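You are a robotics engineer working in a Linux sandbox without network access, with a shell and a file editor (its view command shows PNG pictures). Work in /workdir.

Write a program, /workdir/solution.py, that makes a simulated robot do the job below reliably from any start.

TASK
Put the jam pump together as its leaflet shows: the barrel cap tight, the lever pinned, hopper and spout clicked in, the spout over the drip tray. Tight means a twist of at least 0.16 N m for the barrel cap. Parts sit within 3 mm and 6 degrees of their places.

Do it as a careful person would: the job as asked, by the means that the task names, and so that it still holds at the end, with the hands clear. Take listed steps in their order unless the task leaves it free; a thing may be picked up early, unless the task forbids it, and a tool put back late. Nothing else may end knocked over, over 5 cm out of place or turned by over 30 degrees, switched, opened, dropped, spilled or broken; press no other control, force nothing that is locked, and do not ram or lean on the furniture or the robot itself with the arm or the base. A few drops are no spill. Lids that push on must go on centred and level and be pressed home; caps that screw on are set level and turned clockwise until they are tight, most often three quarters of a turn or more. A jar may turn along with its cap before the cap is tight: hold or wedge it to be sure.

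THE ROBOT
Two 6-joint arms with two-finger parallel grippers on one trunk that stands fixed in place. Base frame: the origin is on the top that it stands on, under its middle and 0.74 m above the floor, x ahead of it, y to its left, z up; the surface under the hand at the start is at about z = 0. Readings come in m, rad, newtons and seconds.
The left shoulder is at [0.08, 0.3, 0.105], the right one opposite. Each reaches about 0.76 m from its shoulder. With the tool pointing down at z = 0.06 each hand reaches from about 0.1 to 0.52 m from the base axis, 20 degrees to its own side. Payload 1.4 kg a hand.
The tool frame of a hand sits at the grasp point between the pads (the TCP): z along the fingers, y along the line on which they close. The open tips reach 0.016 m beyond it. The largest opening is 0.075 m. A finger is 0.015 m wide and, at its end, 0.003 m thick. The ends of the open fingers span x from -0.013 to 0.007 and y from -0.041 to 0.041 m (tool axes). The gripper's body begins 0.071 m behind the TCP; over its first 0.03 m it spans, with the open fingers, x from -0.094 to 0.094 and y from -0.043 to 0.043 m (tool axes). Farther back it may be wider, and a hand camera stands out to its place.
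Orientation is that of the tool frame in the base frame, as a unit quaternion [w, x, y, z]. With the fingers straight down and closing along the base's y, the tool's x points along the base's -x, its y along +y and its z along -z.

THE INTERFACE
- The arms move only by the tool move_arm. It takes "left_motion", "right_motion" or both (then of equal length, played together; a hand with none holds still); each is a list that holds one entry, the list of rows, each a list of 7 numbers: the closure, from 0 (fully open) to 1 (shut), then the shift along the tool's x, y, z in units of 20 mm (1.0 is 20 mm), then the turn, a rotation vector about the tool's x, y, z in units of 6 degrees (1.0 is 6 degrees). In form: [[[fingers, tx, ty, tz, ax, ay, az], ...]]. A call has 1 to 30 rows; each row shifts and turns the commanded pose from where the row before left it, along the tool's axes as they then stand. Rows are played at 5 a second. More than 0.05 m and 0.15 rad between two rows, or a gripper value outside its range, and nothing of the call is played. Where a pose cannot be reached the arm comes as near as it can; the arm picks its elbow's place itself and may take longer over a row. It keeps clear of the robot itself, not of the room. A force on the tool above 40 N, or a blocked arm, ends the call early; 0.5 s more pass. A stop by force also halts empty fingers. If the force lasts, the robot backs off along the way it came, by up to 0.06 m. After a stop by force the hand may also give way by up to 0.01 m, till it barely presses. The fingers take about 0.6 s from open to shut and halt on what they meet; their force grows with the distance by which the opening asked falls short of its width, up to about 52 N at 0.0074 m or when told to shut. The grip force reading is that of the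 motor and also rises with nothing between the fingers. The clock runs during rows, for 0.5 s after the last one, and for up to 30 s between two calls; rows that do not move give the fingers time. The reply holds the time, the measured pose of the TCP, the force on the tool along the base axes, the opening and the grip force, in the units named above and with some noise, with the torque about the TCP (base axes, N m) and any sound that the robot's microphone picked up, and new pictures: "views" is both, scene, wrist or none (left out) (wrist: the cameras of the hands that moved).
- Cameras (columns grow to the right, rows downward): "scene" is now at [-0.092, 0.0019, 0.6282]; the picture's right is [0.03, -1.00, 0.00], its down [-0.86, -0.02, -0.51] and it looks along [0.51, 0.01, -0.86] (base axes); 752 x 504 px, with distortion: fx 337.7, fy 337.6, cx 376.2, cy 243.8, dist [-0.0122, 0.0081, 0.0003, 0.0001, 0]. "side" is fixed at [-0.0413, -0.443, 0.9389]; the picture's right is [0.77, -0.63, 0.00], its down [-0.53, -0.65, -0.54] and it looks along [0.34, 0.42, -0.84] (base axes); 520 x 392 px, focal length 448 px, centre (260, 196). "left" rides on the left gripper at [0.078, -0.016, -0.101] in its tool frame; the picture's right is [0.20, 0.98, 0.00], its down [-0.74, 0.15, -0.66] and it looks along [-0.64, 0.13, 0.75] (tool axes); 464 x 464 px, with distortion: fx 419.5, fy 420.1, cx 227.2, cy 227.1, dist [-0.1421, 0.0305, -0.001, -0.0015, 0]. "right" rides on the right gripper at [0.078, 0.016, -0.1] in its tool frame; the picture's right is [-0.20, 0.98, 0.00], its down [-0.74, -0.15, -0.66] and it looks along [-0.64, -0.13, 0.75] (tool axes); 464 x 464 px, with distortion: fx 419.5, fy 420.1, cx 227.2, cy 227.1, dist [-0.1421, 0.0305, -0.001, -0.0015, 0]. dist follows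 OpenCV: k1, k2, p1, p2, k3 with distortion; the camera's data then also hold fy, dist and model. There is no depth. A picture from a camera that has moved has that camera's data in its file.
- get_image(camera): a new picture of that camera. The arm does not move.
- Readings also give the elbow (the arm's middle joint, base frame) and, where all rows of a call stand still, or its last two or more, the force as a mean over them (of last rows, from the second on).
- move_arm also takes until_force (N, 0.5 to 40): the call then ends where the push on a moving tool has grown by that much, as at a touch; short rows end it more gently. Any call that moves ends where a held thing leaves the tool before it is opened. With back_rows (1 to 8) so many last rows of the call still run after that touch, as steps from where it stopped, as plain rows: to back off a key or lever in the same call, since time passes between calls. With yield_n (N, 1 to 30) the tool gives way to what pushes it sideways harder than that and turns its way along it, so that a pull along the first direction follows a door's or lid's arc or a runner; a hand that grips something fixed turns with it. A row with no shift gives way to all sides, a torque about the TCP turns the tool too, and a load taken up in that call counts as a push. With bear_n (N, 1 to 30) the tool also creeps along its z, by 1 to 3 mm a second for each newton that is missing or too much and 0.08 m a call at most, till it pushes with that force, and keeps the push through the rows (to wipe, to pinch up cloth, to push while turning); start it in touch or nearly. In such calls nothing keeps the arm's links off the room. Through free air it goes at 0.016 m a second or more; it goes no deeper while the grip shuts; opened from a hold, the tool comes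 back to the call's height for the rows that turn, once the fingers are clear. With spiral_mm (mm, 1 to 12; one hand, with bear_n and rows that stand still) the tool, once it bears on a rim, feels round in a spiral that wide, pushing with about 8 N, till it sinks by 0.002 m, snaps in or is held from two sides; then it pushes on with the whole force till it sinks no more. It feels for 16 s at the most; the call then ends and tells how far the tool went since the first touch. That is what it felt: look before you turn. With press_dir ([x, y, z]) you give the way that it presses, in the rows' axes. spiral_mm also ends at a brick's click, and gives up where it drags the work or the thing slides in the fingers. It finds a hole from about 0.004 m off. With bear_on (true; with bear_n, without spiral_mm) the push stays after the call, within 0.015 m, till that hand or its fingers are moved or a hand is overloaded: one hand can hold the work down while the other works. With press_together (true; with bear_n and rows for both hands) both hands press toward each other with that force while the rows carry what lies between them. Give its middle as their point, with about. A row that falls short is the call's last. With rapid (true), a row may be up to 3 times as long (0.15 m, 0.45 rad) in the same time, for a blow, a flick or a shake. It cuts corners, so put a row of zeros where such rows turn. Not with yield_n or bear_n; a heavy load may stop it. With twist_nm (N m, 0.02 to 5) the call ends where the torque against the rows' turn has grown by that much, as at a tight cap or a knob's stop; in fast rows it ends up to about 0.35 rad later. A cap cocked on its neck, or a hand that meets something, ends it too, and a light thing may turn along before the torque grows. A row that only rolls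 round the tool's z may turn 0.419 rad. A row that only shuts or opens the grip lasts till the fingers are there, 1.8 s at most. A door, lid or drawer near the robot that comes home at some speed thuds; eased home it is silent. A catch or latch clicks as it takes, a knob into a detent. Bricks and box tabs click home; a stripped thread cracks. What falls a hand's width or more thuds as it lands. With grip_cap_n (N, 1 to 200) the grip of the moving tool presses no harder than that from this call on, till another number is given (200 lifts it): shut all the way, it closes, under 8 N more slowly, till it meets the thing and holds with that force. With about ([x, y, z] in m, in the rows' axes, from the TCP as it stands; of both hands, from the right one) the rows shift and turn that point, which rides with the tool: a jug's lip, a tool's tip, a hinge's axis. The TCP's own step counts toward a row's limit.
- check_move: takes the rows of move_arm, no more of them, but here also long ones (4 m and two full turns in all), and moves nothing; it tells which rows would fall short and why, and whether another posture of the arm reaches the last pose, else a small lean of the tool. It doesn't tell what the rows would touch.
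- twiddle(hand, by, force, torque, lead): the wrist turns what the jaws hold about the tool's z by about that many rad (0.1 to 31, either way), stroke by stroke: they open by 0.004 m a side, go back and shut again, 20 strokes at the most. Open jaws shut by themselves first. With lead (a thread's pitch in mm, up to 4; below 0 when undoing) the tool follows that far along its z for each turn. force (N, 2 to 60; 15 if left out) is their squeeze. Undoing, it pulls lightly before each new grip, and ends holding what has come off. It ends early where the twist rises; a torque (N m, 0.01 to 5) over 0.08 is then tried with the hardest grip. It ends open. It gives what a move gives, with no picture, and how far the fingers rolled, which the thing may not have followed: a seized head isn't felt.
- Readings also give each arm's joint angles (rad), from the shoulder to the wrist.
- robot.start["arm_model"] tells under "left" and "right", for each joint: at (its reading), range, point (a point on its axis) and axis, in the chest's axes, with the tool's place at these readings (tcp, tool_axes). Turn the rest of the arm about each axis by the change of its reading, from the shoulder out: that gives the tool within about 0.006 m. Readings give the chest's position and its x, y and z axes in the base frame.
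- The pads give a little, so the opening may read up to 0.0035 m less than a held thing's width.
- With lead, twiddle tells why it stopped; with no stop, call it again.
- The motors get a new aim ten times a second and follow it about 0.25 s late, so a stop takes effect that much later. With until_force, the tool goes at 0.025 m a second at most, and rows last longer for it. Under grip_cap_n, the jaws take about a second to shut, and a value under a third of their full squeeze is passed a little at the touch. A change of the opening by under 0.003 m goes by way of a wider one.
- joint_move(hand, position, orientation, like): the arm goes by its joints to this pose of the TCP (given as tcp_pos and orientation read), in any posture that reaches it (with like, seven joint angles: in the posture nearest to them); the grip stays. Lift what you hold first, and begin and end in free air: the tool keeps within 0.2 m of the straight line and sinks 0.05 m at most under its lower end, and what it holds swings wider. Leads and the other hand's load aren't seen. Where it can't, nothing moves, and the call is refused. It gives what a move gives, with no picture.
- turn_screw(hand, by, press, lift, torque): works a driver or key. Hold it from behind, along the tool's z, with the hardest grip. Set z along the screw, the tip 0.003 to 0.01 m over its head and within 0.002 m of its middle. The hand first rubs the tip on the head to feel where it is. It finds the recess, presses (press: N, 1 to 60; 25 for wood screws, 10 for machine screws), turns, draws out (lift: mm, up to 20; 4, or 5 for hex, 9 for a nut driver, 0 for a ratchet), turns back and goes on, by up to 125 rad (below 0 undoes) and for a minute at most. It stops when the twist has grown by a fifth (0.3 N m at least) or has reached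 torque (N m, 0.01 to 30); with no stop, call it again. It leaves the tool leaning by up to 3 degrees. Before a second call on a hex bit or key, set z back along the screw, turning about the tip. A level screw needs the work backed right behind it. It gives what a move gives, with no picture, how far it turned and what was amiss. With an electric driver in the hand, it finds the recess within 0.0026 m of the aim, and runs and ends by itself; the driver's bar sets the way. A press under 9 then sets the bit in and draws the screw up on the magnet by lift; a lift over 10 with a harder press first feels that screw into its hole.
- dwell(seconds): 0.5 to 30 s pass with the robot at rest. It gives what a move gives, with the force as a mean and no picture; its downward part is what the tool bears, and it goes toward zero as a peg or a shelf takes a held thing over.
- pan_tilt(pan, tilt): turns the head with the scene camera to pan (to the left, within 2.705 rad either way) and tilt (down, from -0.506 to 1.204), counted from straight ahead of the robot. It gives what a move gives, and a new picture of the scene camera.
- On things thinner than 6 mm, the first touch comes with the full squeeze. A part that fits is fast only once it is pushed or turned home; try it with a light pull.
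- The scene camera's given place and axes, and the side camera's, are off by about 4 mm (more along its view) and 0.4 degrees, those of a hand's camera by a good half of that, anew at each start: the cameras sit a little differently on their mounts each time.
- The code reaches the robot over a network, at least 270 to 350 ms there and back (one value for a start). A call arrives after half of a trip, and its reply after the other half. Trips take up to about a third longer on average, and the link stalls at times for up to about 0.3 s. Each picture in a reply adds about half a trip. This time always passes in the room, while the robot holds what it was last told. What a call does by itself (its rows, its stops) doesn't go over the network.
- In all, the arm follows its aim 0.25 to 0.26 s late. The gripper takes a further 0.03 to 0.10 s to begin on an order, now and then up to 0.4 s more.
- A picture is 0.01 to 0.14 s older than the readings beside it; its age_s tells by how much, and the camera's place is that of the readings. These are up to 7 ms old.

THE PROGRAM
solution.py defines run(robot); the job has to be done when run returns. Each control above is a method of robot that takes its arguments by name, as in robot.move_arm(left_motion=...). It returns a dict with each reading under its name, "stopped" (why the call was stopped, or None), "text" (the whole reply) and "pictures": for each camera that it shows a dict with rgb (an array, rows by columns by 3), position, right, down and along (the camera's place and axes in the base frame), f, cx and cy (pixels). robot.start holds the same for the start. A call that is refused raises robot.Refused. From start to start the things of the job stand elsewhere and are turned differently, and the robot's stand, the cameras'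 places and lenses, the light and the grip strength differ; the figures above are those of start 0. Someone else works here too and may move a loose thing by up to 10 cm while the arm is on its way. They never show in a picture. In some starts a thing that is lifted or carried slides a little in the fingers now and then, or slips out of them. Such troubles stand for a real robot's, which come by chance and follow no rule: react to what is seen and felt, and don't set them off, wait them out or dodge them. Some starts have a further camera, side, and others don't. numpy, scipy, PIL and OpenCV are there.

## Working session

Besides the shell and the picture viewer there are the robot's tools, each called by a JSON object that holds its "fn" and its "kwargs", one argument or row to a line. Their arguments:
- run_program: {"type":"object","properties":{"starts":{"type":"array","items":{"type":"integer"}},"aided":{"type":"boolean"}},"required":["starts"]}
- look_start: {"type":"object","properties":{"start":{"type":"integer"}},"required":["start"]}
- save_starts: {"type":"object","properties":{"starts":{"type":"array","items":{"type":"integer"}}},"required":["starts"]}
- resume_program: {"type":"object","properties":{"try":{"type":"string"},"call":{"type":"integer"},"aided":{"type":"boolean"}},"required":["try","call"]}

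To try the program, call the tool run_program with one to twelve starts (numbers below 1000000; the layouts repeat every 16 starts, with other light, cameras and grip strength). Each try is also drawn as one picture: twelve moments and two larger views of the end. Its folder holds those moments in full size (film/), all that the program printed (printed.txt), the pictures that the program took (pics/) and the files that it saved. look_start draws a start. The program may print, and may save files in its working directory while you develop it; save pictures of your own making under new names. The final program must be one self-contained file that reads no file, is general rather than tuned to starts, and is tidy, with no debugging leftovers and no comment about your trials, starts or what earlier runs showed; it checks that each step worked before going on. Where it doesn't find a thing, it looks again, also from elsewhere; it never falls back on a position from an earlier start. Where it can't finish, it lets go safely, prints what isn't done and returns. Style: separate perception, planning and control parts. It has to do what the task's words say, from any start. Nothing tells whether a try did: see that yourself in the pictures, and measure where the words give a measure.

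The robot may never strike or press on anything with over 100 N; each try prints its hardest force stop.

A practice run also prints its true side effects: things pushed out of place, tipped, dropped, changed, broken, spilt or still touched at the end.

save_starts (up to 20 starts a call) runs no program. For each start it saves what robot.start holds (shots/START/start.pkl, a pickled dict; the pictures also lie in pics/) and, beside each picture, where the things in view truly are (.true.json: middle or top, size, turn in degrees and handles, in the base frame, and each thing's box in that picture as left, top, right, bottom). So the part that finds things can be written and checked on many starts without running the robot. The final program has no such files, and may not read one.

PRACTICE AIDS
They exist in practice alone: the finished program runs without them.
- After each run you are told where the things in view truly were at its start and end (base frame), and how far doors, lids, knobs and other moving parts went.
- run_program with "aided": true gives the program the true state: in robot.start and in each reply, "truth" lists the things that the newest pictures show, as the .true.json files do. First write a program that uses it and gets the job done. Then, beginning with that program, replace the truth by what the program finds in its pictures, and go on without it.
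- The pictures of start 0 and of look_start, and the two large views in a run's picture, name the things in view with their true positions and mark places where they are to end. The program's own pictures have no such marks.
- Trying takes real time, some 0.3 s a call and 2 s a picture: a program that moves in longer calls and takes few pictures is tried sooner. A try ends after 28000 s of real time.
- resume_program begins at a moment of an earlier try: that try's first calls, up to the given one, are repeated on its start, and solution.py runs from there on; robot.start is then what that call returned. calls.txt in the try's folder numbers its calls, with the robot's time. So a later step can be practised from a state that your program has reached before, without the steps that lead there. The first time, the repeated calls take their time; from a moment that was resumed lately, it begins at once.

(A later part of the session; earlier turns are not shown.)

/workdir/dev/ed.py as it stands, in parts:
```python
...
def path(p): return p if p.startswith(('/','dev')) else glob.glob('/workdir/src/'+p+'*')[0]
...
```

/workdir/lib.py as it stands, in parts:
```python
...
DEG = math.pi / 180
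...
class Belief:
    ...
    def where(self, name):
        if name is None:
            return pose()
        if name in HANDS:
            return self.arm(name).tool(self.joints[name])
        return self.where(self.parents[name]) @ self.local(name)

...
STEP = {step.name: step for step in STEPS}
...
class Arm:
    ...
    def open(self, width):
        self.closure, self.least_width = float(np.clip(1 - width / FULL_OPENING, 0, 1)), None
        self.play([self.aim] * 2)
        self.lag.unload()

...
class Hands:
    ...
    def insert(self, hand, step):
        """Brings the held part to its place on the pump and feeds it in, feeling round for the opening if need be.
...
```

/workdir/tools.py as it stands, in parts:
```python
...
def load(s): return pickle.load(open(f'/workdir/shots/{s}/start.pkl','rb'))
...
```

```bash
cd /workdir; cat > dev/t_insp4.py <<'EOF'
import pickle,numpy as np,sys
sys.path.insert(0,'/workdir'); from lib import *
np.set_printoptions(linewidth=220,suppress=True,precision=1)
R=[r for k in(0,1) for r in pickle.load(open(f'/workdir/tmp/insp_{k}.pkl','rb'))]
for name in sys.argv[1:]:
    st=STEP[name]; print(name)
    for r in R:
        if r[2]!=name or r[5]>.36 or np.linalg.norm(r[4])>25 or not (r[3] or name in 'spout hopper lid cap'): continue
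        F=np.array(r[6]); F[:,2]+=st.sinks; ok=(np.hypot(F[:,2],F[:,3])<.003)&(F[:,4]<5*DEG)
        h=np.argmax(np.where(ok,F[:,0],-1)); far=np.hypot(F[:,2],F[:,3])>.0035; o=np.argmax(np.where(far,F[:,0],-1))
        f=lambda k:'%.2f n%3d s%5.1f b%4.1f a%4.1f'%(F[k,0],F[k,1],F[k,2]*1000,F[k,3]*1000,F[k,4]/DEG)
        print(' ',r[0],'%4d'%r[1],'I' if r[3] else ' ','%-18s'%r[4],'d%.2f cos%.2f'%(r[5],r[8]),'| home',f(h) if ok.any() else '-'*27,'| off',f(o),'| %+.2f'%((F[h,0] if ok.any() else 0)-F[o,0]),'col',r[7] and round(r[7],2))
EOF
python dev/t_insp4.py tray cage piston cap lever pin spout hopper lid
```

```text
tray
  48   80 I [1.2 0.4 0.8]      d0.16 cos0.55 | home 0.71 n299 s  0.9 b 0.8 a 1.6 | off 0.50 n285 s  9.3 b 1.3 a 0.9 | +0.21 col 0.38
  48  324 I [1.2 0.4 0.8]      d0.28 cos0.71 | home --------------------------- | off 0.72 n125 s  8.3 b 3.5 a 2.2 | -0.72 col None
  48  453 I [1.2 0.4 0.8]      d0.34 cos0.47 | home 0.93 n 14 s -1.9 b 0.2 a 0.9 | off 0.55 n 14 s -5.9 b 0.0 a 1.8 | +0.38 col None
  48  511 I [1.2 0.4 0.8]      d0.32 cos0.93 | home 0.73 n165 s -2.8 b 0.9 a 0.9 | off 0.68 n209 s  4.6 b 1.3 a 3.1 | +0.04 col 0.86
  48  519 I [1.2 0.4 0.8]      d0.34 cos0.91 | home 0.82 n334 s  1.4 b 1.0 a 1.0 | off 0.74 n274 s -4.1 b 1.0 a 0.7 | +0.09 col 0.79
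  48  564 I [1.2 0.4 0.8]      d0.34 cos1.00 | home 0.80 n231 s  0.5 b 0.5 a 0.3 | off 0.85 n225 s  8.2 b 0.3 a 0.8 | -0.05 col 0.91
  48  568 I [1.2 0.4 0.8]      d0.35 cos0.90 | home 0.74 n165 s  0.8 b 2.4 a 0.6 | off 0.76 n126 s -4.4 b 0.8 a 1.2 | -0.02 col 0.6
  48  572 I [1.2 0.4 0.8]      d0.34 cos0.73 | home 0.82 n302 s  1.2 b 2.2 a 0.6 | off 0.79 n302 s  2.2 b 2.7 a 0.8 | +0.03 col 0.9
  48  612 I [1.2 0.4 0.8]      d0.27 cos1.00 | home 0.93 n243 s -1.6 b 0.4 a 0.3 | off 0.86 n239 s -6.2 b 0.3 a 1.1 | +0.07 col 0.87
  48  615 I [1.2 0.4 0.8]      d0.36 cos0.96 | home 0.83 n334 s  1.3 b 1.4 a 1.6 | off 0.84 n335 s  3.2 b 1.4 a 1.7 | -0.01 col 0.87
  48  618 I [1.2 0.4 0.8]      d0.34 cos0.93 | home 0.79 n253 s  2.1 b 1.4 a 0.3 | off 0.79 n253 s  6.6 b 2.5 a 0.3 | +0.00 col 0.84
  48  661 I [1.2 0.4 0.8]      d0.31 cos0.98 | home 0.86 n320 s -1.5 b 0.5 a 1.0 | off 0.77 n258 s -4.4 b 0.8 a 0.5 | +0.09 col 0.9
  48  664 I [1.2 0.4 0.8]      d0.32 cos0.97 | home 0.74 n240 s -0.3 b 0.7 a 1.5 | off 0.79 n244 s  4.0 b 0.3 a 1.6 | -0.05 col 0.81
  48  667 I [1.2 0.4 0.8]      d0.33 cos0.75 | home 0.80 n260 s -1.3 b 1.5 a 1.2 | off 0.38 n256 s 16.8 b 2.7 a 0.6 | +0.42 col 0.89
  48  712 I [1.2 0.4 0.8]      d0.35 cos1.00 | home 0.87 n223 s -1.6 b 0.4 a 0.4 | off 0.82 n243 s  6.9 b 0.8 a 0.4 | +0.05 col 0.92
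  48  715 I [1.2 0.4 0.8]      d0.26 cos1.00 | home 0.93 n262 s -0.6 b 0.5 a 0.3 | off 0.96 n258 s  6.7 b 0.9 a 0.3 | -0.02 col 0.86
  48  718 I [1.2 0.4 0.8]      d0.33 cos0.89 | home 0.62 n332 s  0.8 b 1.9 a 1.7 | off 0.75 n332 s  4.2 b 1.9 a 0.7 | -0.12 col 0.83
  52   93 I [-2.7 -0.1  2.7]   d0.16 cos0.61 | home 0.52 n228 s -0.6 b 0.8 a 1.7 | off 0.61 n230 s  3.7 b 1.3 a 2.3 | -0.08 col 0.56
  52   95 I [-2.7 -0.1  2.7]   d0.24 cos0.99 | home 0.81 n257 s -0.2 b 0.3 a 0.5 | off 0.75 n256 s 10.8 b 0.3 a 0.4 | +0.06 col 0.81
  52   98 I [-2.7 -0.1  2.7]   d0.25 cos0.90 | home 0.60 n208 s -2.2 b 1.0 a 1.9 | off 0.58 n259 s 10.5 b 1.1 a 0.6 | +0.02 col 0.86
  52  101 I [-2.7 -0.1  2.7]   d0.32 cos0.94 | home 0.71 n102 s -2.9 b 0.2 a 0.9 | off 0.71 n100 s -4.0 b 0.2 a 0.7 | +0.00 col 0.91
  52  140 I [ 1.3 -0.1  0.8]   d0.16 cos0.64 | home 0.80 n280 s  0.6 b 1.3 a 1.7 | off 0.67 n283 s  2.9 b 2.6 a 1.5 | +0.14 col 0.2
  52  380 I [ 1.3 -0.1  0.8]   d0.28 cos0.69 | home 0.76 n 79 s -2.7 b 0.3 a 1.7 | off 0.47 n 98 s  9.1 b 0.1 a 1.5 | +0.28 col None
  52  675 I [ 1.3 -0.1  0.8]   d0.35 cos0.47 | home 0.91 n 18 s -2.0 b 0.2 a 0.5 | off 0.65 n 44 s 11.6 b 0.3 a 0.8 | +0.26 col None
  55  107 I [-0.7 -0.1  0.8]   d0.16 cos0.52 | home 0.84 n307 s -0.1 b 1.0 a 0.4 | off 0.42 n270 s -5.4 b 0.1 a 1.4 | +0.42 col 0.23
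  55  249 I [-0.7 -0.1  0.8]   d0.33 cos0.95 | home 0.82 n299 s  1.6 b 1.3 a 0.1 | off 0.86 n299 s  6.3 b 2.3 a 0.4 | -0.04 col 0.78
  55  449 I [-0.7 -0.1  0.8]   d0.36 cos0.96 | home 0.63 n206 s  2.6 b 0.3 a 2.4 | off 0.80 n206 s  5.6 b 0.3 a 0.6 | -0.18 col 0.68
  55  497 I [-0.7 -0.1  0.8]   d0.35 cos0.47 | home 0.90 n 28 s -2.1 b 0.2 a 0.6 | off 0.61 n 29 s -6.6 b 0.1 a 2.4 | +0.29 col None
  59  325 I [0.1 0.3 0.8]      d0.17 cos0.81 | home 0.85 n264 s -0.0 b 1.0 a 1.2 | off 0.61 n269 s  5.1 b 0.3 a 1.5 | +0.24 col 0.79
  59  465 I [0.1 0.3 0.8]      d0.23 cos0.94 | home 0.83 n148 s -0.2 b 0.6 a 0.7 | off 0.39 n119 s  7.1 b 0.4 a 1.5 | +0.44 col None
  59  638 I [0.1 0.3 0.8]      d0.27 cos0.73 | home 0.79 n140 s -2.1 b 0.8 a 0.5 | off 0.69 n161 s 11.7 b 2.0 a 0.3 | +0.10 col None
  59  719 I [0.1 0.3 0.8]      d0.33 cos1.00 | home 0.71 n157 s  1.0 b 0.5 a 0.8 | off 0.86 n160 s  7.3 b 0.7 a 0.7 | -0.15 col None
  59  792 I [0.1 0.3 0.8]      d0.36 cos0.91 | home 0.67 n 65 s  0.2 b 0.5 a 0.5 | off 0.68 n 91 s 12.1 b 1.4 a 4.3 | -0.01 col None
  59  836 I [0.1 0.3 0.8]      d0.29 cos0.98 | home 0.89 n265 s -2.3 b 0.5 a 0.5 | off 0.87 n329 s  3.8 b 0.7 a 0.4 | +0.02 col 0.86
  59  839 I [0.1 0.3 0.8]      d0.27 cos0.86 | home 0.77 n135 s  1.2 b 0.5 a 0.8 | off 0.52 n132 s  3.1 b 2.1 a 3.6 | +0.26 col 0.86
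  59  842 I [0.1 0.3 0.8]      d0.34 cos0.95 | home 0.84 n217 s -2.2 b 0.4 a 0.8 | off 0.73 n222 s -5.5 b 0.3 a 0.8 | +0.11 col 0.83
  49   86 I [0.4 0.6 0.8]      d0.16 cos0.61 | home 0.87 n290 s  0.0 b 0.4 a 0.4 | off 0.45 n287 s  6.6 b 2.5 a 3.3 | +0.43 col 0.36
  49  382 I [0.4 0.6 0.8]      d0.29 cos0.71 | home 0.78 n161 s  1.3 b 2.1 a 0.7 | off 0.74 n165 s  5.0 b 4.7 a 3.8 | +0.04 col 0.48
  49  560 I [0.4 0.6 0.8]      d0.20 cos0.97 | home 0.57 n 26 s -0.2 b 0.1 a 0.5 | off 0.49 n 16 s -7.4 b 0.4 a 1.9 | +0.09 col None
  53   92 I [0.4 0.2 0.8]      d0.16 cos0.63 | home 0.91 n222 s  0.2 b 0.7 a 0.8 | off 0.37 n199 s -4.9 b 0.5 a 1.0 | +0.54 col 0.91
  53  330 I [0.4 0.2 0.8]      d0.29 cos0.73 | home 0.74 n153 s  1.8 b 1.6 a 1.7 | off 0.57 n140 s -4.2 b 1.5 a 1.2 | +0.18 col 0.64
  53  421 I [0.4 0.2 0.8]      d0.34 cos0.97 | home --------------------------- | off 0.77 n175 s 12.7 b 0.7 a 2.4 | -0.77 col 0.71
  57   84 I [1.2 0.6 0.8]      d0.16 cos0.62 | home 0.70 n258 s -0.2 b 1.1 a 2.2 | off 0.49 n263 s 10.4 b 0.9 a 1.4 | +0.21 col 0.54
  57  185 I [1.2 0.6 0.8]      d0.32 cos0.95 | home 0.70 n342 s  1.4 b 1.0 a 0.5 | off 0.66 n342 s  3.7 b 1.1 a 0.6 | +0.04 col 1.0
  57  425 I [1.2 0.6 0.8]      d0.25 cos0.73 | home 0.80 n 72 s  1.8 b 0.7 a 1.2 | off 0.69 n 76 s  8.8 b 0.8 a 1.5 | +0.11 col None
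  57  617 I [1.2 0.6 0.8]      d0.17 cos0.90 | home 0.75 n 23 s -0.7 b 0.3 a 2.0 | off 0.28 n100 s  8.4 b 0.9 a 0.8 | +0.47 col None
  62   91 I [-0.4  1.8  0.8]   d0.16 cos0.58 | home 0.76 n306 s  1.6 b 1.8 a 0.7 | off 0.51 n260 s -4.1 b 0.7 a 1.2 | +0.25 col 0.21
  62  229 I [-0.4  1.8  0.8]   d0.33 cos0.97 | home 0.73 n274 s  1.7 b 1.5 a 2.3 | off 0.73 n208 s -5.0 b 0.5 a 0.4 | +0.00 col 0.88
  62  235 I [-0.4  1.8  0.8]   d0.33 cos0.88 | home 0.69 n202 s -1.8 b 1.2 a 1.5 | off 0.75 n236 s  2.5 b 3.0 a 1.5 | -0.07 col 0.92
  62  260 I [-0.4  1.8  0.8]   d0.31 cos0.92 | home 0.67 n 77 s -0.7 b 0.2 a 0.1 | off 0.79 n 78 s -5.6 b 0.3 a 0.4 | -0.12 col None
  62  263 I [-0.4  1.8  0.8]   d0.33 cos0.97 | home 0.77 n294 s  0.7 b 0.4 a 0.7 | off 0.62 n278 s 14.0 b 1.2 a 0.3 | +0.15 col 0.88
  62  266 I [-0.4  1.8  0.8]   d0.33 cos0.82 | home 0.73 n276 s  0.9 b 1.4 a 1.2 | off 0.71 n275 s  5.3 b 2.8 a 0.6 | +0.02 col 0.99
  62  305 I [-0.4  1.8  0.8]   d0.32 cos0.95 | home 0.66 n276 s -2.2 b 0.2 a 0.2 | off 0.71 n276 s -6.6 b 1.4 a 1.3 | -0.05 col 0.85
  62  486 I [-0.4  1.8  0.8]   d0.28 cos0.71 | home 0.64 n209 s -1.4 b 0.9 a 0.8 | off 0.66 n231 s  3.5 b 0.9 a 2.6 | -0.02 col 0.75
  62  598 I [-0.4  1.8  0.8]   d0.35 cos0.52 | home 0.75 n 53 s -1.3 b 1.9 a 4.9 | off 0.59 n 33 s -7.0 b 0.1 a 3.5 | +0.16 col None
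  62  674 I [-0.4  1.8  0.8]   d0.36 cos0.98 | home --------------------------- | off 0.79 n264 s -7.5 b 0.3 a 0.7 | -0.79 col 0.79
cage
  48  146 I [-0.5  0.2  0.5]   d0.16 cos0.73 | home 0.81 n 57 s  1.5 b 1.6 a 1.4 | off 0.69 n151 s 10.1 b 2.4 a 1.2 | +0.12 col 1.0
  52  197 I [-0.3 -0.3  0.5]   d0.16 cos0.66 | home 0.77 n 54 s  0.1 b 2.0 a 1.2 | off 0.62 n150 s  8.9 b 1.9 a 0.3 | +0.15 col 1.0
  55  173 I [-0.3 -0.3  0.5]   d0.17 cos0.74 | home 0.79 n 56 s  1.3 b 1.6 a 1.3 | off 0.77 n152 s 10.4 b 2.6 a 0.2 | +0.02 col 1.0
  59  398 I [ 0.4 -1.   0.5]   d0.16 cos0.66 | home 0.74 n 54 s -0.1 b 0.9 a 1.2 | off 0.65 n148 s  8.5 b 1.5 a 0.5 | +0.09 col 1.0
  49  163 I [-0.6 -0.6  0.5]   d0.16 cos0.64 | home 0.82 n 56 s  0.7 b 1.7 a 1.4 | off 0.71 n150 s  9.4 b 2.3 a 0.6 | +0.11 col 1.0
  53  157 I [ 0.2 -0.1  0.5]   d0.16 cos0.57 | home 0.81 n 55 s  0.3 b 1.5 a 1.5 | off 0.59 n138 s  9.2 b 2.5 a 0.5 | +0.22 col 1.0
  57  180 I [ 0.2 -0.4  0.5]   d0.16 cos0.60 | home 0.83 n 56 s  0.6 b 1.6 a 1.5 | off 0.66 n150 s  9.2 b 2.1 a 0.3 | +0.17 col 1.0
  57  182 I [ 0.2 -0.4  0.5]   d0.22 cos1.00 | home 0.81 n 28 s -1.6 b 0.9 a 1.2 | off 0.80 n 28 s  5.5 b 0.7 a 1.0 | +0.02 col 1.0
  57  185 I [ 0.2 -0.4  0.5]   d0.30 cos0.76 | home 0.86 n 27 s -1.7 b 0.4 a 0.4 | off 0.84 n 74 s  7.7 b 0.7 a 0.7 | +0.01 col 1.0
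  57  188 I [ 0.2 -0.4  0.5]   d0.28 cos0.78 | home 0.79 n 30 s -1.2 b 0.4 a 0.4 | off 0.81 n 66 s  9.2 b 1.3 a 0.5 | -0.02 col 1.0
  57  211 I [ 0.2 -0.4  0.5]   d0.15 cos0.46 | home 0.86 n 54 s -0.5 b 0.5 a 1.9 | off 0.71 n150 s  8.7 b 2.1 a 0.9 | +0.15 col 1.0
  62  227 I [-0.5  0.5  0.5]   d0.16 cos0.59 | home 0.80 n 54 s -0.8 b 0.8 a 1.4 | off 0.64 n149 s  8.6 b 1.7 a 0.3 | +0.16 col 1.0
  62  229 I [-0.5  0.5  0.5]   d0.27 cos0.91 | home 0.72 n 53 s  1.9 b 1.0 a 1.5 | off 0.67 n 43 s -3.7 b 0.6 a 0.7 | +0.05 col 1.0
  62  232 I [-0.5  0.5  0.5]   d0.31 cos0.85 | home 0.81 n 15 s -1.0 b 0.3 a 0.5 | off 0.82 n 15 s -4.2 b 0.4 a 1.0 | -0.01 col None
  62  235 I [-0.5  0.5  0.5]   d0.30 cos0.72 | home 0.80 n 42 s -1.1 b 0.9 a 0.5 | off 0.74 n 82 s  8.3 b 0.9 a 0.5 | +0.06 col 1.0
  62  257 I [-0.5  0.5  0.5]   d0.16 cos0.51 | home 0.81 n 53 s -0.9 b 0.4 a 1.4 | off 0.67 n148 s  8.6 b 2.0 a 1.1 | +0.14 col 1.0
  62  263 I [-0.5  0.5  0.5]   d0.26 cos0.94 | home 0.72 n 50 s  1.7 b 0.5 a 1.1 | off 0.72 n 53 s  3.9 b 0.8 a 1.7 | +0.00 col 1.0
  62  305 I [-0.5  0.5  0.5]   d0.24 cos0.99 | home 0.87 n 28 s -2.7 b 0.5 a 0.6 | off 0.86 n 28 s -5.0 b 0.6 a 0.9 | +0.00 col 1.0
piston
  48  191 I [0.2 0.4 0. ]      d0.20 cos0.75 | home 0.87 n 41 s  0.0 b 0.1 a 0.3 | off 0.59 n 47 s  3.6 b 0.2 a 0.3 | +0.28 col None
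  52  244 I [-0.3  0.1  0. ]   d0.20 cos0.77 | home 0.60 n 30 s -0.2 b 0.1 a 0.1 | off 0.50 n 11 s -6.6 b 0.2 a 0.7 | +0.10 col None
  55  249 I [-0.3  0.1  0. ]   d0.25 cos0.93 | home 0.88 n 50 s -2.5 b 0.3 a 0.8 | off 0.89 n 47 s -4.2 b 0.2 a 1.4 | -0.01 col None
  59  459 I [ 0.1 -0.4  0. ]   d0.28 cos0.99 | home 0.92 n 20 s  1.5 b 0.1 a 0.1 | off 0.98 n 20 s 12.0 b 0.3 a 1.0 | -0.06 col None
  59  462 I [ 0.1 -0.4  0. ]   d0.29 cos0.62 | home 0.85 n 41 s  0.2 b 0.3 a 0.1 | off 0.88 n 36 s -5.8 b 0.3 a 0.1 | -0.03 col None
  59  465 I [ 0.1 -0.4  0. ]   d0.20 cos0.66 | home 0.85 n 25 s -2.7 b 0.4 a 0.3 | off 0.85 n 25 s 15.3 b 0.4 a 0.2 | -0.00 col None
  59  492 I [-0.9 -0.3  0. ]   d0.19 cos0.77 | home 0.80 n 33 s  0.4 b 0.3 a 0.7 | off 0.44 n 44 s  5.6 b 0.2 a 0.1 | +0.36 col None
  49  251 I [0.3 0.2 0. ]      d0.20 cos0.80 | home 0.61 n 46 s -0.3 b 0.4 a 0.2 | off 0.48 n 34 s -6.8 b 0.2 a 0.5 | +0.13 col None
  53  202 I [-0.1  0.3  0. ]   d0.20 cos0.77 | home 0.86 n 36 s -0.5 b 0.2 a 0.1 | off 0.49 n 46 s  5.5 b 0.3 a 0.2 | +0.37 col None
  57  264 I [-0.7  0.3  0. ]   d0.19 cos0.76 | home 0.69 n 33 s -1.3 b 0.0 a 1.1 | off 0.46 n 40 s  4.1 b 0.5 a 0.3 | +0.22 col None
  62  351 I [-0.5  1.1  0. ]   d0.20 cos0.79 | home 0.75 n 55 s -0.1 b 0.3 a 0.5 | off 0.61 n 66 s  5.8 b 0.2 a 0.3 | +0.13 col None
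cap
  48  324 I [-0.8  0.5  0. ]   d0.16 cos0.66 | home 0.85 n134 s -0.6 b 0.7 a 0.5 | off 0.54 n126 s -6.9 b 0.9 a 0.4 | +0.31 col 0.94
  52  380 I [-0.3  0.1  0. ]   d0.16 cos0.66 | home 0.80 n132 s  0.2 b 0.6 a 0.7 | off 0.39 n177 s 17.6 b 1.6 a 1.3 | +0.41 col 1.0
  55  395 I [-0.3  0.1  0. ]   d0.16 cos0.50 | home 0.81 n167 s -0.4 b 0.3 a 0.6 | off 0.48 n143 s -6.5 b 0.0 a 0.6 | +0.33 col 0.95
  59  638 I [-0.9 -0.3  0. ]   d0.18 cos0.64 | home 0.71 n168 s -0.7 b 0.9 a 0.4 | off 0.39 n167 s 12.8 b 0.6 a 1.5 | +0.32 col 0.97
  49  382 I [-0.7  0.3  0. ]   d0.17 cos0.69 | home 0.74 n175 s -0.0 b 0.4 a 0.4 | off 0.44 n187 s 14.0 b 0.6 a 1.5 | +0.31 col 1.0
  53  330 I [-0.1  0.3  0. ]   d0.17 cos0.71 | home 0.70 n154 s -0.6 b 0.4 a 0.6 | off 0.42 n149 s -5.4 b 1.1 a 3.1 | +0.28 col 1.0
  57  425 I [-0.7  0.3  0. ]   d0.17 cos0.58 | home 0.77 n166 s -0.5 b 0.7 a 0.3 | off 0.44 n187 s 14.9 b 0.9 a 0.4 | +0.34 col 0.96
  62  486 I [-0.6  0.1  0. ]   d0.17 cos0.66 | home 0.75 n171 s -0.6 b 0.4 a 0.3 | off 0.59 n181 s  3.6 b 1.5 a 3.0 | +0.16 col 0.93
lever
  48  404 I [-1.9  2.2  0.1]   d0.16 cos0.67 | home 0.81 n143 s  2.6 b 0.8 a 1.3 | off 0.45 n185 s 18.2 b 1.0 a 1.1 | +0.36 col None
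  48  453 I [-1.9  2.2  0.1]   d0.22 cos0.12 | home 0.87 n119 s -0.3 b 0.9 a 2.0 | off 0.61 n127 s  8.1 b 0.3 a 1.7 | +0.26 col None
  48  456 I [-1.9  2.2  0.1]   d0.21 cos0.89 | home 0.87 n 66 s -1.8 b 1.4 a 0.7 | off 0.89 n 54 s -4.0 b 2.2 a 0.9 | -0.02 col None
  48  511 I [-1.9  2.2  0.1]   d0.23 cos0.73 | home 0.91 n150 s -0.1 b 0.6 a 2.3 | off 0.39 n125 s 19.6 b 1.3 a 1.2 | +0.52 col 0.27
  48  516 I [-1.9  2.2  0.1]   d0.21 cos0.86 | home 0.87 n214 s -0.8 b 1.0 a 1.0 | off 0.53 n214 s 17.1 b 1.6 a 0.9 | +0.35 col 0.31
  48  564 I [-1.9  2.2  0.1]   d0.24 cos0.88 | home 0.89 n 40 s -2.0 b 0.7 a 1.4 | off 0.96 n 21 s 15.9 b 0.8 a 1.6 | -0.07 col None
  48  568 I [-1.9  2.2  0.1]   d0.19 cos0.95 | home 0.89 n211 s -2.1 b 1.0 a 1.0 | off 0.78 n214 s  4.0 b 0.6 a 1.3 | +0.11 col 0.39
  48  572 I [-1.9  2.2  0.1]   d0.31 cos0.38 | home 0.87 n107 s -0.7 b 0.1 a 1.7 | off 0.56 n129 s 19.4 b 3.1 a 2.7 | +0.31 col 0.58
  48  612 I [-1.9  2.2  0.1]   d0.16 cos0.88 | home 0.95 n 53 s -2.6 b 0.3 a 1.3 | off 0.94 n 55 s -3.9 b 0.8 a 1.6 | +0.01 col None
  48  615 I [-1.9  2.2  0.1]   d0.29 cos0.74 | home 0.89 n 28 s -2.0 b 0.5 a 1.0 | off 0.92 n 28 s -3.5 b 1.2 a 0.9 | -0.03 col None
  48  618 I [-1.9  2.2  0.1]   d0.21 cos0.88 | home 0.90 n151 s -0.7 b 0.4 a 1.2 | off 0.85 n149 s  3.8 b 1.2 a 1.8 | +0.04 col 0.25
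  48  661 I [-1.9  2.2  0.1]   d0.22 cos0.81 | home 0.63 n 21 s -0.2 b 0.1 a 0.7 | off 0.77 n 23 s -5.6 b 0.4 a 0.5 | -0.14 col None
  48  664 I [-1.9  2.2  0.1]   d0.20 cos0.90 | home 0.85 n225 s  2.2 b 1.0 a 2.0 | off 0.85 n224 s  4.1 b 1.0 a 2.5 | -0.00 col 0.52
  48  667 I [-1.9  2.2  0.1]   d0.29 cos0.42 | home 0.84 n131 s  0.7 b 1.7 a 2.2 | off 0.46 n123 s 15.9 b 1.7 a 1.1 | +0.38 col 0.62
  48  712 I [-1.9  2.2  0.1]   d0.24 cos0.91 | home 0.87 n 51 s -2.6 b 0.8 a 1.0 | off 0.87 n 51 s -3.8 b 1.1 a 1.1 | +0.00 col None
  48  718 I [-1.9  2.2  0.1]   d0.23 cos0.71 | home 0.88 n237 s -0.4 b 0.9 a 1.0 | off 0.78 n227 s  3.0 b 4.2 a 1.8 | +0.10 col 0.1
  52  440 I [-1.6  0.1  0.1]   d0.16 cos0.42 | home 0.79 n203 s  0.8 b 1.2 a 0.9 | off 0.63 n190 s -0.9 b 4.8 a 1.6 | +0.16 col None
  52  605 I [-1.6  0.1  0.1]   d0.22 cos0.02 | home 0.88 n163 s -0.1 b 0.7 a 2.2 | off 0.64 n157 s 17.5 b 0.5 a 2.2 | +0.24 col None
  52  609 I [-1.6  0.1  0.1]   d0.22 cos0.77 | home 0.88 n103 s  1.5 b 0.5 a 1.5 | off 0.49 n123 s 13.9 b 3.1 a 6.5 | +0.39 col None
  52  612 I [-1.6  0.1  0.1]   d0.21 cos0.81 | home 0.85 n202 s  0.5 b 1.9 a 4.3 | off 0.83 n197 s -3.1 b 2.0 a 3.8 | +0.02 col 0.01
  52  614 I [-1.6  0.1  0.1]   d0.22 cos1.00 | home 0.90 n203 s -1.3 b 1.2 a 1.8 | off 0.91 n196 s -6.3 b 1.1 a 1.4 | -0.01 col None
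  52  675 I [-1.6  0.1  0.1]   d0.22 cos0.16 | home 0.79 n107 s -0.7 b 1.0 a 1.2 | off 0.54 n112 s 17.7 b 1.2 a 6.4 | +0.25 col None
  52  718 I [-1.6  0.1  0.1]   d0.16 cos0.35 | home 0.72 n 87 s -0.2 b 0.6 a 0.8 | off 0.33 n 70 s  7.2 b 1.1 a 1.1 | +0.39 col None
  52  788 I [-1.6  0.1  0.1]   d0.21 cos0.56 | home 0.85 n 58 s  0.9 b 1.3 a 1.5 | off 0.54 n 63 s  3.1 b 1.9 a 5.2 | +0.31 col None
  55  447 I [-0.6  0.1  0.1]   d0.15 cos0.68 | home 0.80 n136 s -1.3 b 1.5 a 2.0 | off 0.68 n155 s  4.5 b 0.1 a 1.0 | +0.12 col None
  55  449 I [-0.6  0.1  0.1]   d0.26 cos0.81 | home 0.91 n148 s -2.1 b 1.9 a 0.4 | off 0.91 n151 s -3.9 b 1.7 a 1.3 | -0.00 col 0.32
  55  497 I [-0.6  0.1  0.1]   d0.23 cos0.15 | home 0.81 n117 s -0.8 b 0.8 a 1.5 | off 0.49 n131 s 17.7 b 0.2 a 1.1 | +0.32 col None
  55  563 I [-0.6  0.1  0.1]   d0.15 cos0.31 | home 0.81 n105 s  0.6 b 1.7 a 0.8 | off 0.58 n 29 s 17.1 b 0.2 a 0.4 | +0.23 col None
  55  661 I [-0.6  0.1  0.1]   d0.22 cos0.62 | home 0.86 n 64 s  1.0 b 1.4 a 1.0 | off 0.55 n 68 s  3.9 b 2.5 a 4.5 | +0.31 col None
  59  717 I [-1.4 -2.7  0.1]   d0.15 cos0.68 | home 0.87 n157 s  1.7 b 1.3 a 3.7 | off 0.85 n157 s  5.3 b 1.0 a 1.7 | +0.03 col None
  59  719 I [-1.4 -2.7  0.1]   d0.23 cos0.86 | home 0.89 n243 s  2.4 b 0.9 a 2.3 | off 0.87 n241 s  3.5 b 1.3 a 2.7 | +0.02 col 0.22
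  59  792 I [-1.4 -2.7  0.1]   d0.20 cos0.96 | home 0.84 n202 s  0.5 b 1.1 a 2.7 | off 0.82 n195 s  5.2 b 0.9 a 2.7 | +0.01 col None
  59  833 I [-1.4 -2.7  0.1]   d0.17 cos0.01 | home 0.82 n104 s  0.1 b 1.7 a 1.8 | off 0.57 n122 s 18.8 b 0.5 a 1.0 | +0.25 col None
  59  836 I [-1.4 -2.7  0.1]   d0.22 cos0.70 | home 0.89 n215 s  1.4 b 1.3 a 2.3 | off 0.55 n173 s 15.8 b 2.2 a 4.8 | +0.34 col 0.33
  59  839 I [-1.4 -2.7  0.1]   d0.20 cos0.52 | home 0.83 n 92 s -0.3 b 0.9 a 1.6 | off 0.58 n 55 s 19.4 b 1.0 a 1.9 | +0.25 col 0.43
  59  842 I [-1.4 -2.7  0.1]   d0.28 cos0.70 | home 0.87 n240 s  0.9 b 1.5 a 2.4 | off 0.81 n243 s  4.2 b 2.0 a 2.7 | +0.06 col 0.23
  59  881 I [-1.4 -2.7  0.1]   d0.17 cos0.24 | home 0.85 n 47 s -1.0 b 0.4 a 1.9 | off 0.98 n  9 s 18.0 b 0.0 a 0.8 | -0.14 col 0.2
  59  956 I [-1.4 -2.7  0.1]   d0.13 cos0.80 | home 0.87 n 74 s  0.7 b 0.1 a 1.5 | off 0.58 n 83 s  5.9 b 1.0 a 1.2 | +0.29 col None
  49  471 I [-1.  -0.2  0.1]   d0.14 cos0.61 | home 0.83 n153 s  0.5 b 0.1 a 0.6 | off 0.82 n169 s  3.7 b 3.7 a 6.6 | +0.01 col None
  49  524 I [-1.  -0.2  0.1]   d0.23 cos0.13 | home 0.91 n 99 s -0.0 b 0.3 a 2.0 | off 0.68 n 89 s  0.9 b 4.7 a16.4 | +0.23 col None
  49  560 I [-1.  -0.2  0.1]   d0.13 cos0.47 | home 0.91 n 68 s -1.8 b 0.2 a 0.9 | off 0.96 n  8 s 15.8 b 0.4 a 0.1 | -0.05 col None
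  53  419 I [-0.3  0.1  0.1]   d0.14 cos0.68 | home 0.79 n122 s  1.1 b 0.4 a 0.8 | off 0.69 n129 s  5.0 b 0.2 a 0.9 | +0.10 col None
  53  421 I [-0.3  0.1  0.1]   d0.23 cos0.88 | home 0.90 n193 s  1.1 b 1.2 a 0.7 | off 0.89 n193 s  6.1 b 1.2 a 2.8 | +0.01 col 0.24
  53  483 I [-1.3 -0.1  0.1]   d0.25 cos0.85 | home 0.86 n 67 s -0.6 b 0.7 a 1.5 | off 0.57 n 91 s 19.6 b 1.2 a 1.5 | +0.29 col None
  53  486 I [-1.3 -0.1  0.1]   d0.25 cos0.74 | home 0.92 n227 s -0.2 b 0.6 a 1.1 | off 0.86 n235 s  4.4 b 0.6 a 1.5 | +0.06 col 0.07
  53  609 I [-1.3 -0.1  0.1]   d0.15 cos0.33 | home 0.83 n 62 s  0.1 b 0.6 a 0.8 | off 0.39 n 53 s  6.2 b 0.4 a 0.5 | +0.45 col None
  57  485 I [-1.7 -3.4  0.1]   d0.14 cos0.59 | home 0.66 n171 s  0.8 b 1.0 a 1.9 | off 0.56 n192 s 16.3 b 1.9 a 1.5 | +0.09 col None
  57  535 I [-1.7 -3.4  0.1]   d0.22 cos0.25 | home 0.94 n 20 s -0.3 b 0.4 a 1.7 | off 0.66 n 39 s  8.8 b 1.3 a 1.6 | +0.28 col None
  57  577 I [-1.7 -3.4  0.1]   d0.17 cos0.07 | home 0.91 n 69 s -0.2 b 0.2 a 2.4 | off 0.84 n 25 s 15.7 b 0.1 a 1.2 | +0.06 col 1.0
  57  617 I [-1.7 -3.4  0.1]   d0.17 cos0.16 | home 0.95 n 20 s  1.0 b 0.6 a 2.2 | off 0.30 n 13 s  6.0 b 0.1 a 1.4 | +0.65 col None
  57  651 I [-1.7 -3.4  0.1]   d0.18 cos0.57 | home 0.78 n146 s  0.8 b 0.4 a 2.2 | off 0.46 n149 s  4.5 b 1.6 a 1.1 | +0.32 col None
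  57  722 I [-1.7 -3.4  0.1]   d0.20 cos0.50 | home 0.82 n 56 s  0.8 b 1.2 a 3.1 | off 0.50 n 35 s -6.2 b 0.3 a 3.0 | +0.32 col None
  62  538 I [-0.8  0.5  0.1]   d0.16 cos0.44 | home 0.86 n187 s  0.7 b 0.7 a 0.5 | off 0.70 n201 s  6.1 b 1.0 a 1.4 | +0.17 col None
  62  598 I [-0.8  0.5  0.1]   d0.22 cos0.23 | home 0.83 n 84 s -0.4 b 0.8 a 2.1 | off 0.54 n 87 s 17.2 b 2.1 a 3.3 | +0.28 col None
  62  624 I [-0.8  0.5  0.1]   d0.14 cos0.45 | home 0.87 n 82 s -2.4 b 0.3 a 1.7 | off 0.89 n 20 s 17.2 b 0.4 a 0.2 | -0.02 col None
  62  672 I [-0.8  0.5  0.1]   d0.25 cos0.92 | home 0.93 n130 s -1.0 b 0.7 a 0.3 | off 0.93 n130 s -3.5 b 0.7 a 0.7 | +0.00 col None
  62  674 I [-0.8  0.5  0.1]   d0.26 cos0.84 | home 0.91 n154 s -0.7 b 0.7 a 0.4 | off 0.61 n166 s 18.8 b 1.9 a 1.7 | +0.30 col None
  62  678 I [-0.8  0.5  0.1]   d0.20 cos0.94 | home 0.87 n141 s -2.2 b 0.6 a 1.0 | off 0.87 n140 s -3.5 b 0.8 a 1.4 | +0.00 col None
pin
  48  453 I [-1.7  0.4 -0. ]   d0.21 cos0.98 | home 0.43 n 96 s -2.5 b 0.2 a 0.8 | off 0.50 n113 s  5.5 b 0.8 a 0.8 | -0.07 col 0.95
  48  456 I [-1.7  0.4 -0. ]   d0.21 cos0.37 | home 0.52 n126 s  2.0 b 0.7 a 0.5 | off 0.44 n134 s  6.8 b 1.5 a 0.5 | +0.08 col 1.0
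  48  511 I [-1.7  0.4 -0. ]   d0.25 cos0.67 | home 0.86 n 16 s  1.8 b 0.5 a 0.2 | off 0.67 n 10 s  5.0 b 0.8 a 0.2 | +0.20 col None
  48  516 I [-1.7  0.4 -0. ]   d0.23 cos0.42 | home 0.84 n126 s  1.2 b 1.2 a 2.2 | off 0.56 n118 s -5.5 b 1.0 a 1.1 | +0.28 col 1.0
  48  519 I [-1.7  0.4 -0. ]   d0.35 cos0.42 | home 0.69 n 19 s -1.1 b 0.4 a 0.2 | off 0.00 n  0 s  6.0 b 0.0 a 0.0 | +0.69 col None
  48  564 I [-1.7  0.4 -0. ]   d0.27 cos0.37 | home 0.64 n 18 s  2.8 b 0.5 a 0.2 | off 0.28 n 34 s -7.2 b 0.4 a 0.1 | +0.35 col None
  48  568 I [-1.7  0.4 -0. ]   d0.20 cos0.24 | home 0.30 n 16 s -1.3 b 0.6 a 0.2 | off 0.19 n 22 s -5.9 b 0.2 a 0.1 | +0.11 col None
  48  572 I [-1.7  0.4 -0. ]   d0.32 cos0.91 | home 0.74 n 52 s  2.7 b 0.4 a 1.8 | off 0.65 n 37 s  7.1 b 1.1 a 1.7 | +0.09 col None
  48  615 I [-1.7  0.4 -0. ]   d0.33 cos0.43 | home 0.73 n 20 s  2.1 b 0.6 a 0.2 | off 0.67 n 13 s  6.0 b 0.7 a 0.1 | +0.06 col None
  48  661 I [-1.7  0.4 -0. ]   d0.25 cos0.50 | home 0.55 n 21 s -2.4 b 0.4 a 0.4 | off 0.49 n 17 s -4.7 b 0.8 a 1.1 | +0.06 col None
  48  664 I [-1.7  0.4 -0. ]   d0.24 cos0.00 | home 0.89 n 35 s  0.4 b 3.0 a 2.6 | off 0.31 n 33 s -5.7 b 0.4 a 2.1 | +0.58 col None
  48  667 I [-1.7  0.4 -0. ]   d0.30 cos0.90 | home 0.71 n 40 s  0.5 b 0.3 a 1.1 | off 0.70 n 26 s  9.0 b 1.4 a 1.9 | +0.02 col None
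  48  712 I [-1.7  0.4 -0. ]   d0.27 cos0.35 | home 0.43 n 26 s -2.1 b 0.3 a 0.2 | off 0.43 n 32 s -5.6 b 1.2 a 0.1 | +0.00 col None
  48  718 I [-1.7  0.4 -0. ]   d0.28 cos0.18 | home 0.67 n 17 s  0.2 b 0.5 a 0.1 | off 0.55 n 26 s -5.9 b 0.3 a 0.2 | +0.12 col None
  52  675 I [-0.7  0.6 -0. ]   d0.21 cos0.98 | home 0.78 n103 s  1.7 b 0.8 a 1.6 | off 0.84 n104 s  6.1 b 0.7 a 0.9 | -0.06 col 0.92
  52  718 I [-0.7  0.6 -0. ]   d0.23 cos0.38 | home 0.92 n 16 s  1.2 b 0.6 a 0.7 | off 0.35 n 45 s 10.4 b 0.8 a 1.0 | +0.57 col None
  52  749 I [-0.7  0.6 -0. ]   d0.26 cos0.78 | home 0.53 n 20 s  1.3 b 0.1 a 0.1 | off 0.25 n 33 s -6.3 b 0.9 a 0.3 | +0.27 col None
  52  788 I [ 0.3  0.6 -0. ]   d0.25 cos0.65 | home 0.73 n 58 s -1.2 b 0.6 a 0.4 | off 0.50 n111 s 19.1 b 0.7 a 0.3 | +0.23 col 0.85
  55  497 I [-0.7  0.6 -0. ]   d0.21 cos0.98 | home 0.87 n102 s  2.7 b 0.4 a 1.4 | off 0.87 n 97 s  3.7 b 0.3 a 1.1 | +0.00 col 0.91
  55  592 I [-0.7  0.6 -0. ]   d0.26 cos0.79 | home 0.58 n 20 s  1.2 b 0.5 a 0.1 | off 0.45 n 14 s  5.4 b 0.3 a 0.1 | +0.13 col None
  55  661 I [-0.7  0.6 -0. ]   d0.26 cos0.63 | home 0.76 n 80 s  1.3 b 0.6 a 1.8 | off 0.56 n 96 s  4.1 b 0.4 a 0.9 | +0.20 col 0.92
  59  792 I [-0.8 -0.2 -0. ]   d0.20 cos0.02 | home 0.84 n136 s  0.5 b 0.3 a 0.7 | off 0.54 n 94 s -5.7 b 0.5 a 0.7 | +0.30 col 1.0
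  59  842 I [-0.8 -0.2 -0. ]   d0.33 cos0.24 | home 0.89 n106 s  1.4 b 1.8 a 1.3 | off 0.90 n122 s  1.9 b 3.2 a 0.8 | -0.02 col 0.9
  59  881 I [-0.8 -0.2 -0. ]   d0.23 cos0.48 | home 0.75 n 20 s  1.7 b 0.6 a 0.2 | off 0.29 n 34 s -6.2 b 1.5 a 0.9 | +0.46 col None
  59  956 I [-0.8 -0.2 -0. ]   d0.18 cos0.24 | home 0.78 n 48 s  1.4 b 0.3 a 2.0 | off 0.56 n 49 s  5.9 b 0.7 a 0.9 | +0.22 col None
  49  524 I [-0.1 -4.2 -0. ]   d0.21 cos0.99 | home 0.62 n 40 s  0.1 b 0.9 a 0.2 | off 0.82 n 58 s  5.9 b 0.6 a 1.6 | -0.21 col 0.98
  53  481 I [  1.5 -16.5  -1. ] d0.20 cos0.94 | home 0.44 n 82 s  1.2 b 0.7 a 0.9 | off 0.48 n 98 s 14.5 b 0.8 a 0.3 | -0.04 col 0.56
  53  483 I [  1.5 -16.5  -1. ] d0.25 cos0.48 | home 0.54 n129 s  0.1 b 0.1 a 2.5 | off 0.46 n142 s 12.8 b 0.1 a 1.8 | +0.09 col 0.29
  53  486 I [  1.5 -16.5  -1. ] d0.30 cos0.01 | home 0.56 n126 s  0.5 b 0.9 a 0.6 | off 0.68 n140 s 18.1 b 0.6 a 1.1 | -0.12 col 0.01
  57  535 I [-1.2 -0.1 -0. ]   d0.21 cos0.94 | home 0.76 n130 s  0.3 b 0.5 a 2.6 | off 0.73 n131 s  6.2 b 0.6 a 2.0 | +0.03 col 0.99
  57  651 I [-1.2 -0.1 -0. ]   d0.23 cos0.52 | home 0.80 n 84 s  1.1 b 0.9 a 1.4 | off 0.58 n 79 s -3.4 b 1.3 a 0.9 | +0.22 col 0.89
  57  722 I [-1.2 -0.1 -0. ]   d0.24 cos0.67 | home 0.52 n 62 s  0.2 b 1.3 a 1.2 | off 0.52 n 51 s -6.3 b 1.0 a 1.4 | +0.00 col 0.6
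  62  598 I [-1.6  0.4 -0. ]   d0.22 cos0.95 | home 0.73 n130 s  1.6 b 0.2 a 1.7 | off 0.73 n132 s  7.0 b 0.8 a 1.8 | +0.00 col 0.99
  62  672 I [-1.6  0.4 -0. ]   d0.26 cos0.40 | home 0.43 n 20 s  2.0 b 0.9 a 0.3 | off 0.69 n 12 s  6.3 b 0.1 a 0.2 | -0.26 col None
  62  674 I [-1.6  0.4 -0. ]   d0.29 cos0.47 | home 0.46 n110 s  1.6 b 0.7 a 0.7 | off 0.51 n124 s  5.9 b 1.3 a 1.9 | -0.05 col 1.0
spout
  52  718 I [-0.6 -0.2  0.5]   d0.15 cos0.82 | home 0.73 n137 s -1.0 b 0.5 a 0.4 | off 0.69 n112 s -4.3 b 0.4 a 1.5 | +0.05 col None
  55  563 I [-0.6 -0.2  0.5]   d0.15 cos0.78 | home 0.77 n156 s -0.5 b 0.2 a 0.4 | off 0.57 n126 s -5.9 b 0.5 a 1.0 | +0.19 col None
  59  833 I [ 0.1 -2.7  0.5]   d0.13 cos0.55 | home 0.63 n131 s -0.8 b 0.5 a 0.5 | off 0.42 n 94 s -6.4 b 0.3 a 1.0 | +0.21 col None
  59  836 I [ 0.1 -2.7  0.5]   d0.24 cos0.94 | home 0.62 n151 s -2.2 b 0.3 a 1.6 | off 0.61 n149 s -3.8 b 0.2 a 0.7 | +0.02 col None
  59  839 I [ 0.1 -2.7  0.5]   d0.21 cos0.82 | home 0.64 n137 s  1.0 b 0.3 a 2.7 | off 0.61 n131 s  3.6 b 0.6 a 2.5 | +0.03 col None
  59  842 I [ 0.1 -2.7  0.5]   d0.30 cos0.88 | home 0.70 n138 s  0.8 b 0.2 a 0.7 | off 0.76 n113 s -5.3 b 0.8 a 1.1 | -0.06 col None
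  59  881 I [-0.7  0.4  0.5]   d0.14 cos0.77 | home 0.72 n148 s -1.0 b 0.4 a 1.9 | off 0.47 n117 s -6.1 b 1.1 a 1.3 | +0.25 col None
  49  560 I [-0.5 -1.4  0.5]   d0.15 cos0.87 | home 0.75 n146 s -1.0 b 0.4 a 0.7 | off 0.50 n120 s -4.4 b 0.6 a 2.8 | +0.25 col None
  53  609 I [-0.3  0.4  0.5]   d0.14 cos0.84 | home 0.73 n137 s -0.8 b 0.2 a 0.5 | off 0.54 n104 s -6.5 b 0.5 a 0.9 | +0.20 col None
  57  577 I [-0.6 -0.7  1.5]   d0.13 cos0.60 | home 0.80 n167 s  0.2 b 0.3 a 1.2 | off 0.63 n120 s -7.1 b 0.6 a 2.1 | +0.18 col None
  57  617 I [-0.7  0.3  0.5]   d0.14 cos0.68 | home 0.72 n172 s -1.3 b 0.8 a 0.4 | off 0.40 n143 s -7.2 b 0.5 a 0.9 | +0.32 col None
  62  624 I [-0.2 -0.8  0.5]   d0.15 cos0.86 | home 0.78 n143 s -1.1 b 0.3 a 2.1 | off 0.71 n118 s -4.2 b 0.6 a 1.8 | +0.07 col None
  62  661   [-0.2 -0.8  0.5]   d0.35 cos0.73 | home 0.77 n 56 s -1.0 b 0.5 a 1.2 | off 0.51 n 58 s  5.3 b 0.4 a 0.6 | +0.27 col None
  62  670   [-0.2 -0.8  0.5]   d0.29 cos0.80 | home 0.82 n 82 s  0.2 b 0.6 a 4.5 | off 0.59 n 64 s  5.8 b 0.4 a 1.7 | +0.22 col None
  62  672 I [-0.2 -0.8  0.5]   d0.31 cos0.97 | home 0.83 n137 s  0.9 b 0.5 a 3.1 | off 0.80 n137 s  4.1 b 0.3 a 2.7 | +0.03 col None
  62  674 I [-0.2 -0.8  0.5]   d0.30 cos0.98 | home 0.79 n167 s -0.8 b 0.9 a 4.1 | off 0.74 n154 s 13.6 b 1.4 a 4.1 | +0.05 col None
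  62  678 I [-0.2 -0.8  0.5]   d0.30 cos0.87 | home 0.78 n146 s -2.5 b 1.1 a 1.2 | off 0.81 n144 s -3.4 b 1.1 a 0.9 | -0.03 col None
hopper
  52  749 I [-0.3 -0.3  0. ]   d0.18 cos0.70 | home 0.62 n213 s -0.0 b 0.4 a 0.3 | off 0.37 n205 s -5.0 b 0.4 a 0.7 | +0.24 col None
  55  592 I [-0.3 -0.3  0. ]   d0.18 cos0.66 | home 0.64 n231 s  0.2 b 0.2 a 0.3 | off 0.35 n238 s -4.3 b 0.5 a 0.7 | +0.30 col None
  59  956 I [ 0.4 -1.   0. ]   d0.18 cos0.67 | home 0.65 n224 s  0.1 b 0.2 a 0.3 | off 0.34 n203 s -4.5 b 0.1 a 0.5 | +0.30 col None
  49  595 I [-0.5  0.4  0. ]   d0.18 cos0.72 | home 0.59 n228 s -0.2 b 0.2 a 0.1 | off 0.34 n211 s -5.2 b 0.4 a 0.4 | +0.25 col None
  57  651 I [ 0.2 -0.4  0. ]   d0.19 cos0.65 | home 0.61 n281 s  0.0 b 0.4 a 0.1 | off 0.31 n274 s -4.1 b 0.4 a 0.6 | +0.30 col None
lid
  52  788 I [-1.3 -0.3  0.7]   d0.15 cos0.49 | home 0.83 n232 s -0.6 b 1.0 a 0.2 | off 0.29 n221 s -5.1 b 0.5 a 0.8 | +0.54 col 0.97
  55  661 I [-0.3 -0.3  0.7]   d0.16 cos0.59 | home 0.80 n229 s -0.3 b 0.4 a 0.4 | off 0.35 n239 s  5.8 b 0.7 a 1.7 | +0.45 col 1.0
  57  722 I [ 0.2 -0.4  0.7]   d0.15 cos0.39 | home 0.80 n258 s -0.3 b 0.5 a 0.1 | off 0.29 n237 s -5.8 b 1.1 a 0.4 | +0.51 col 0.91
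```

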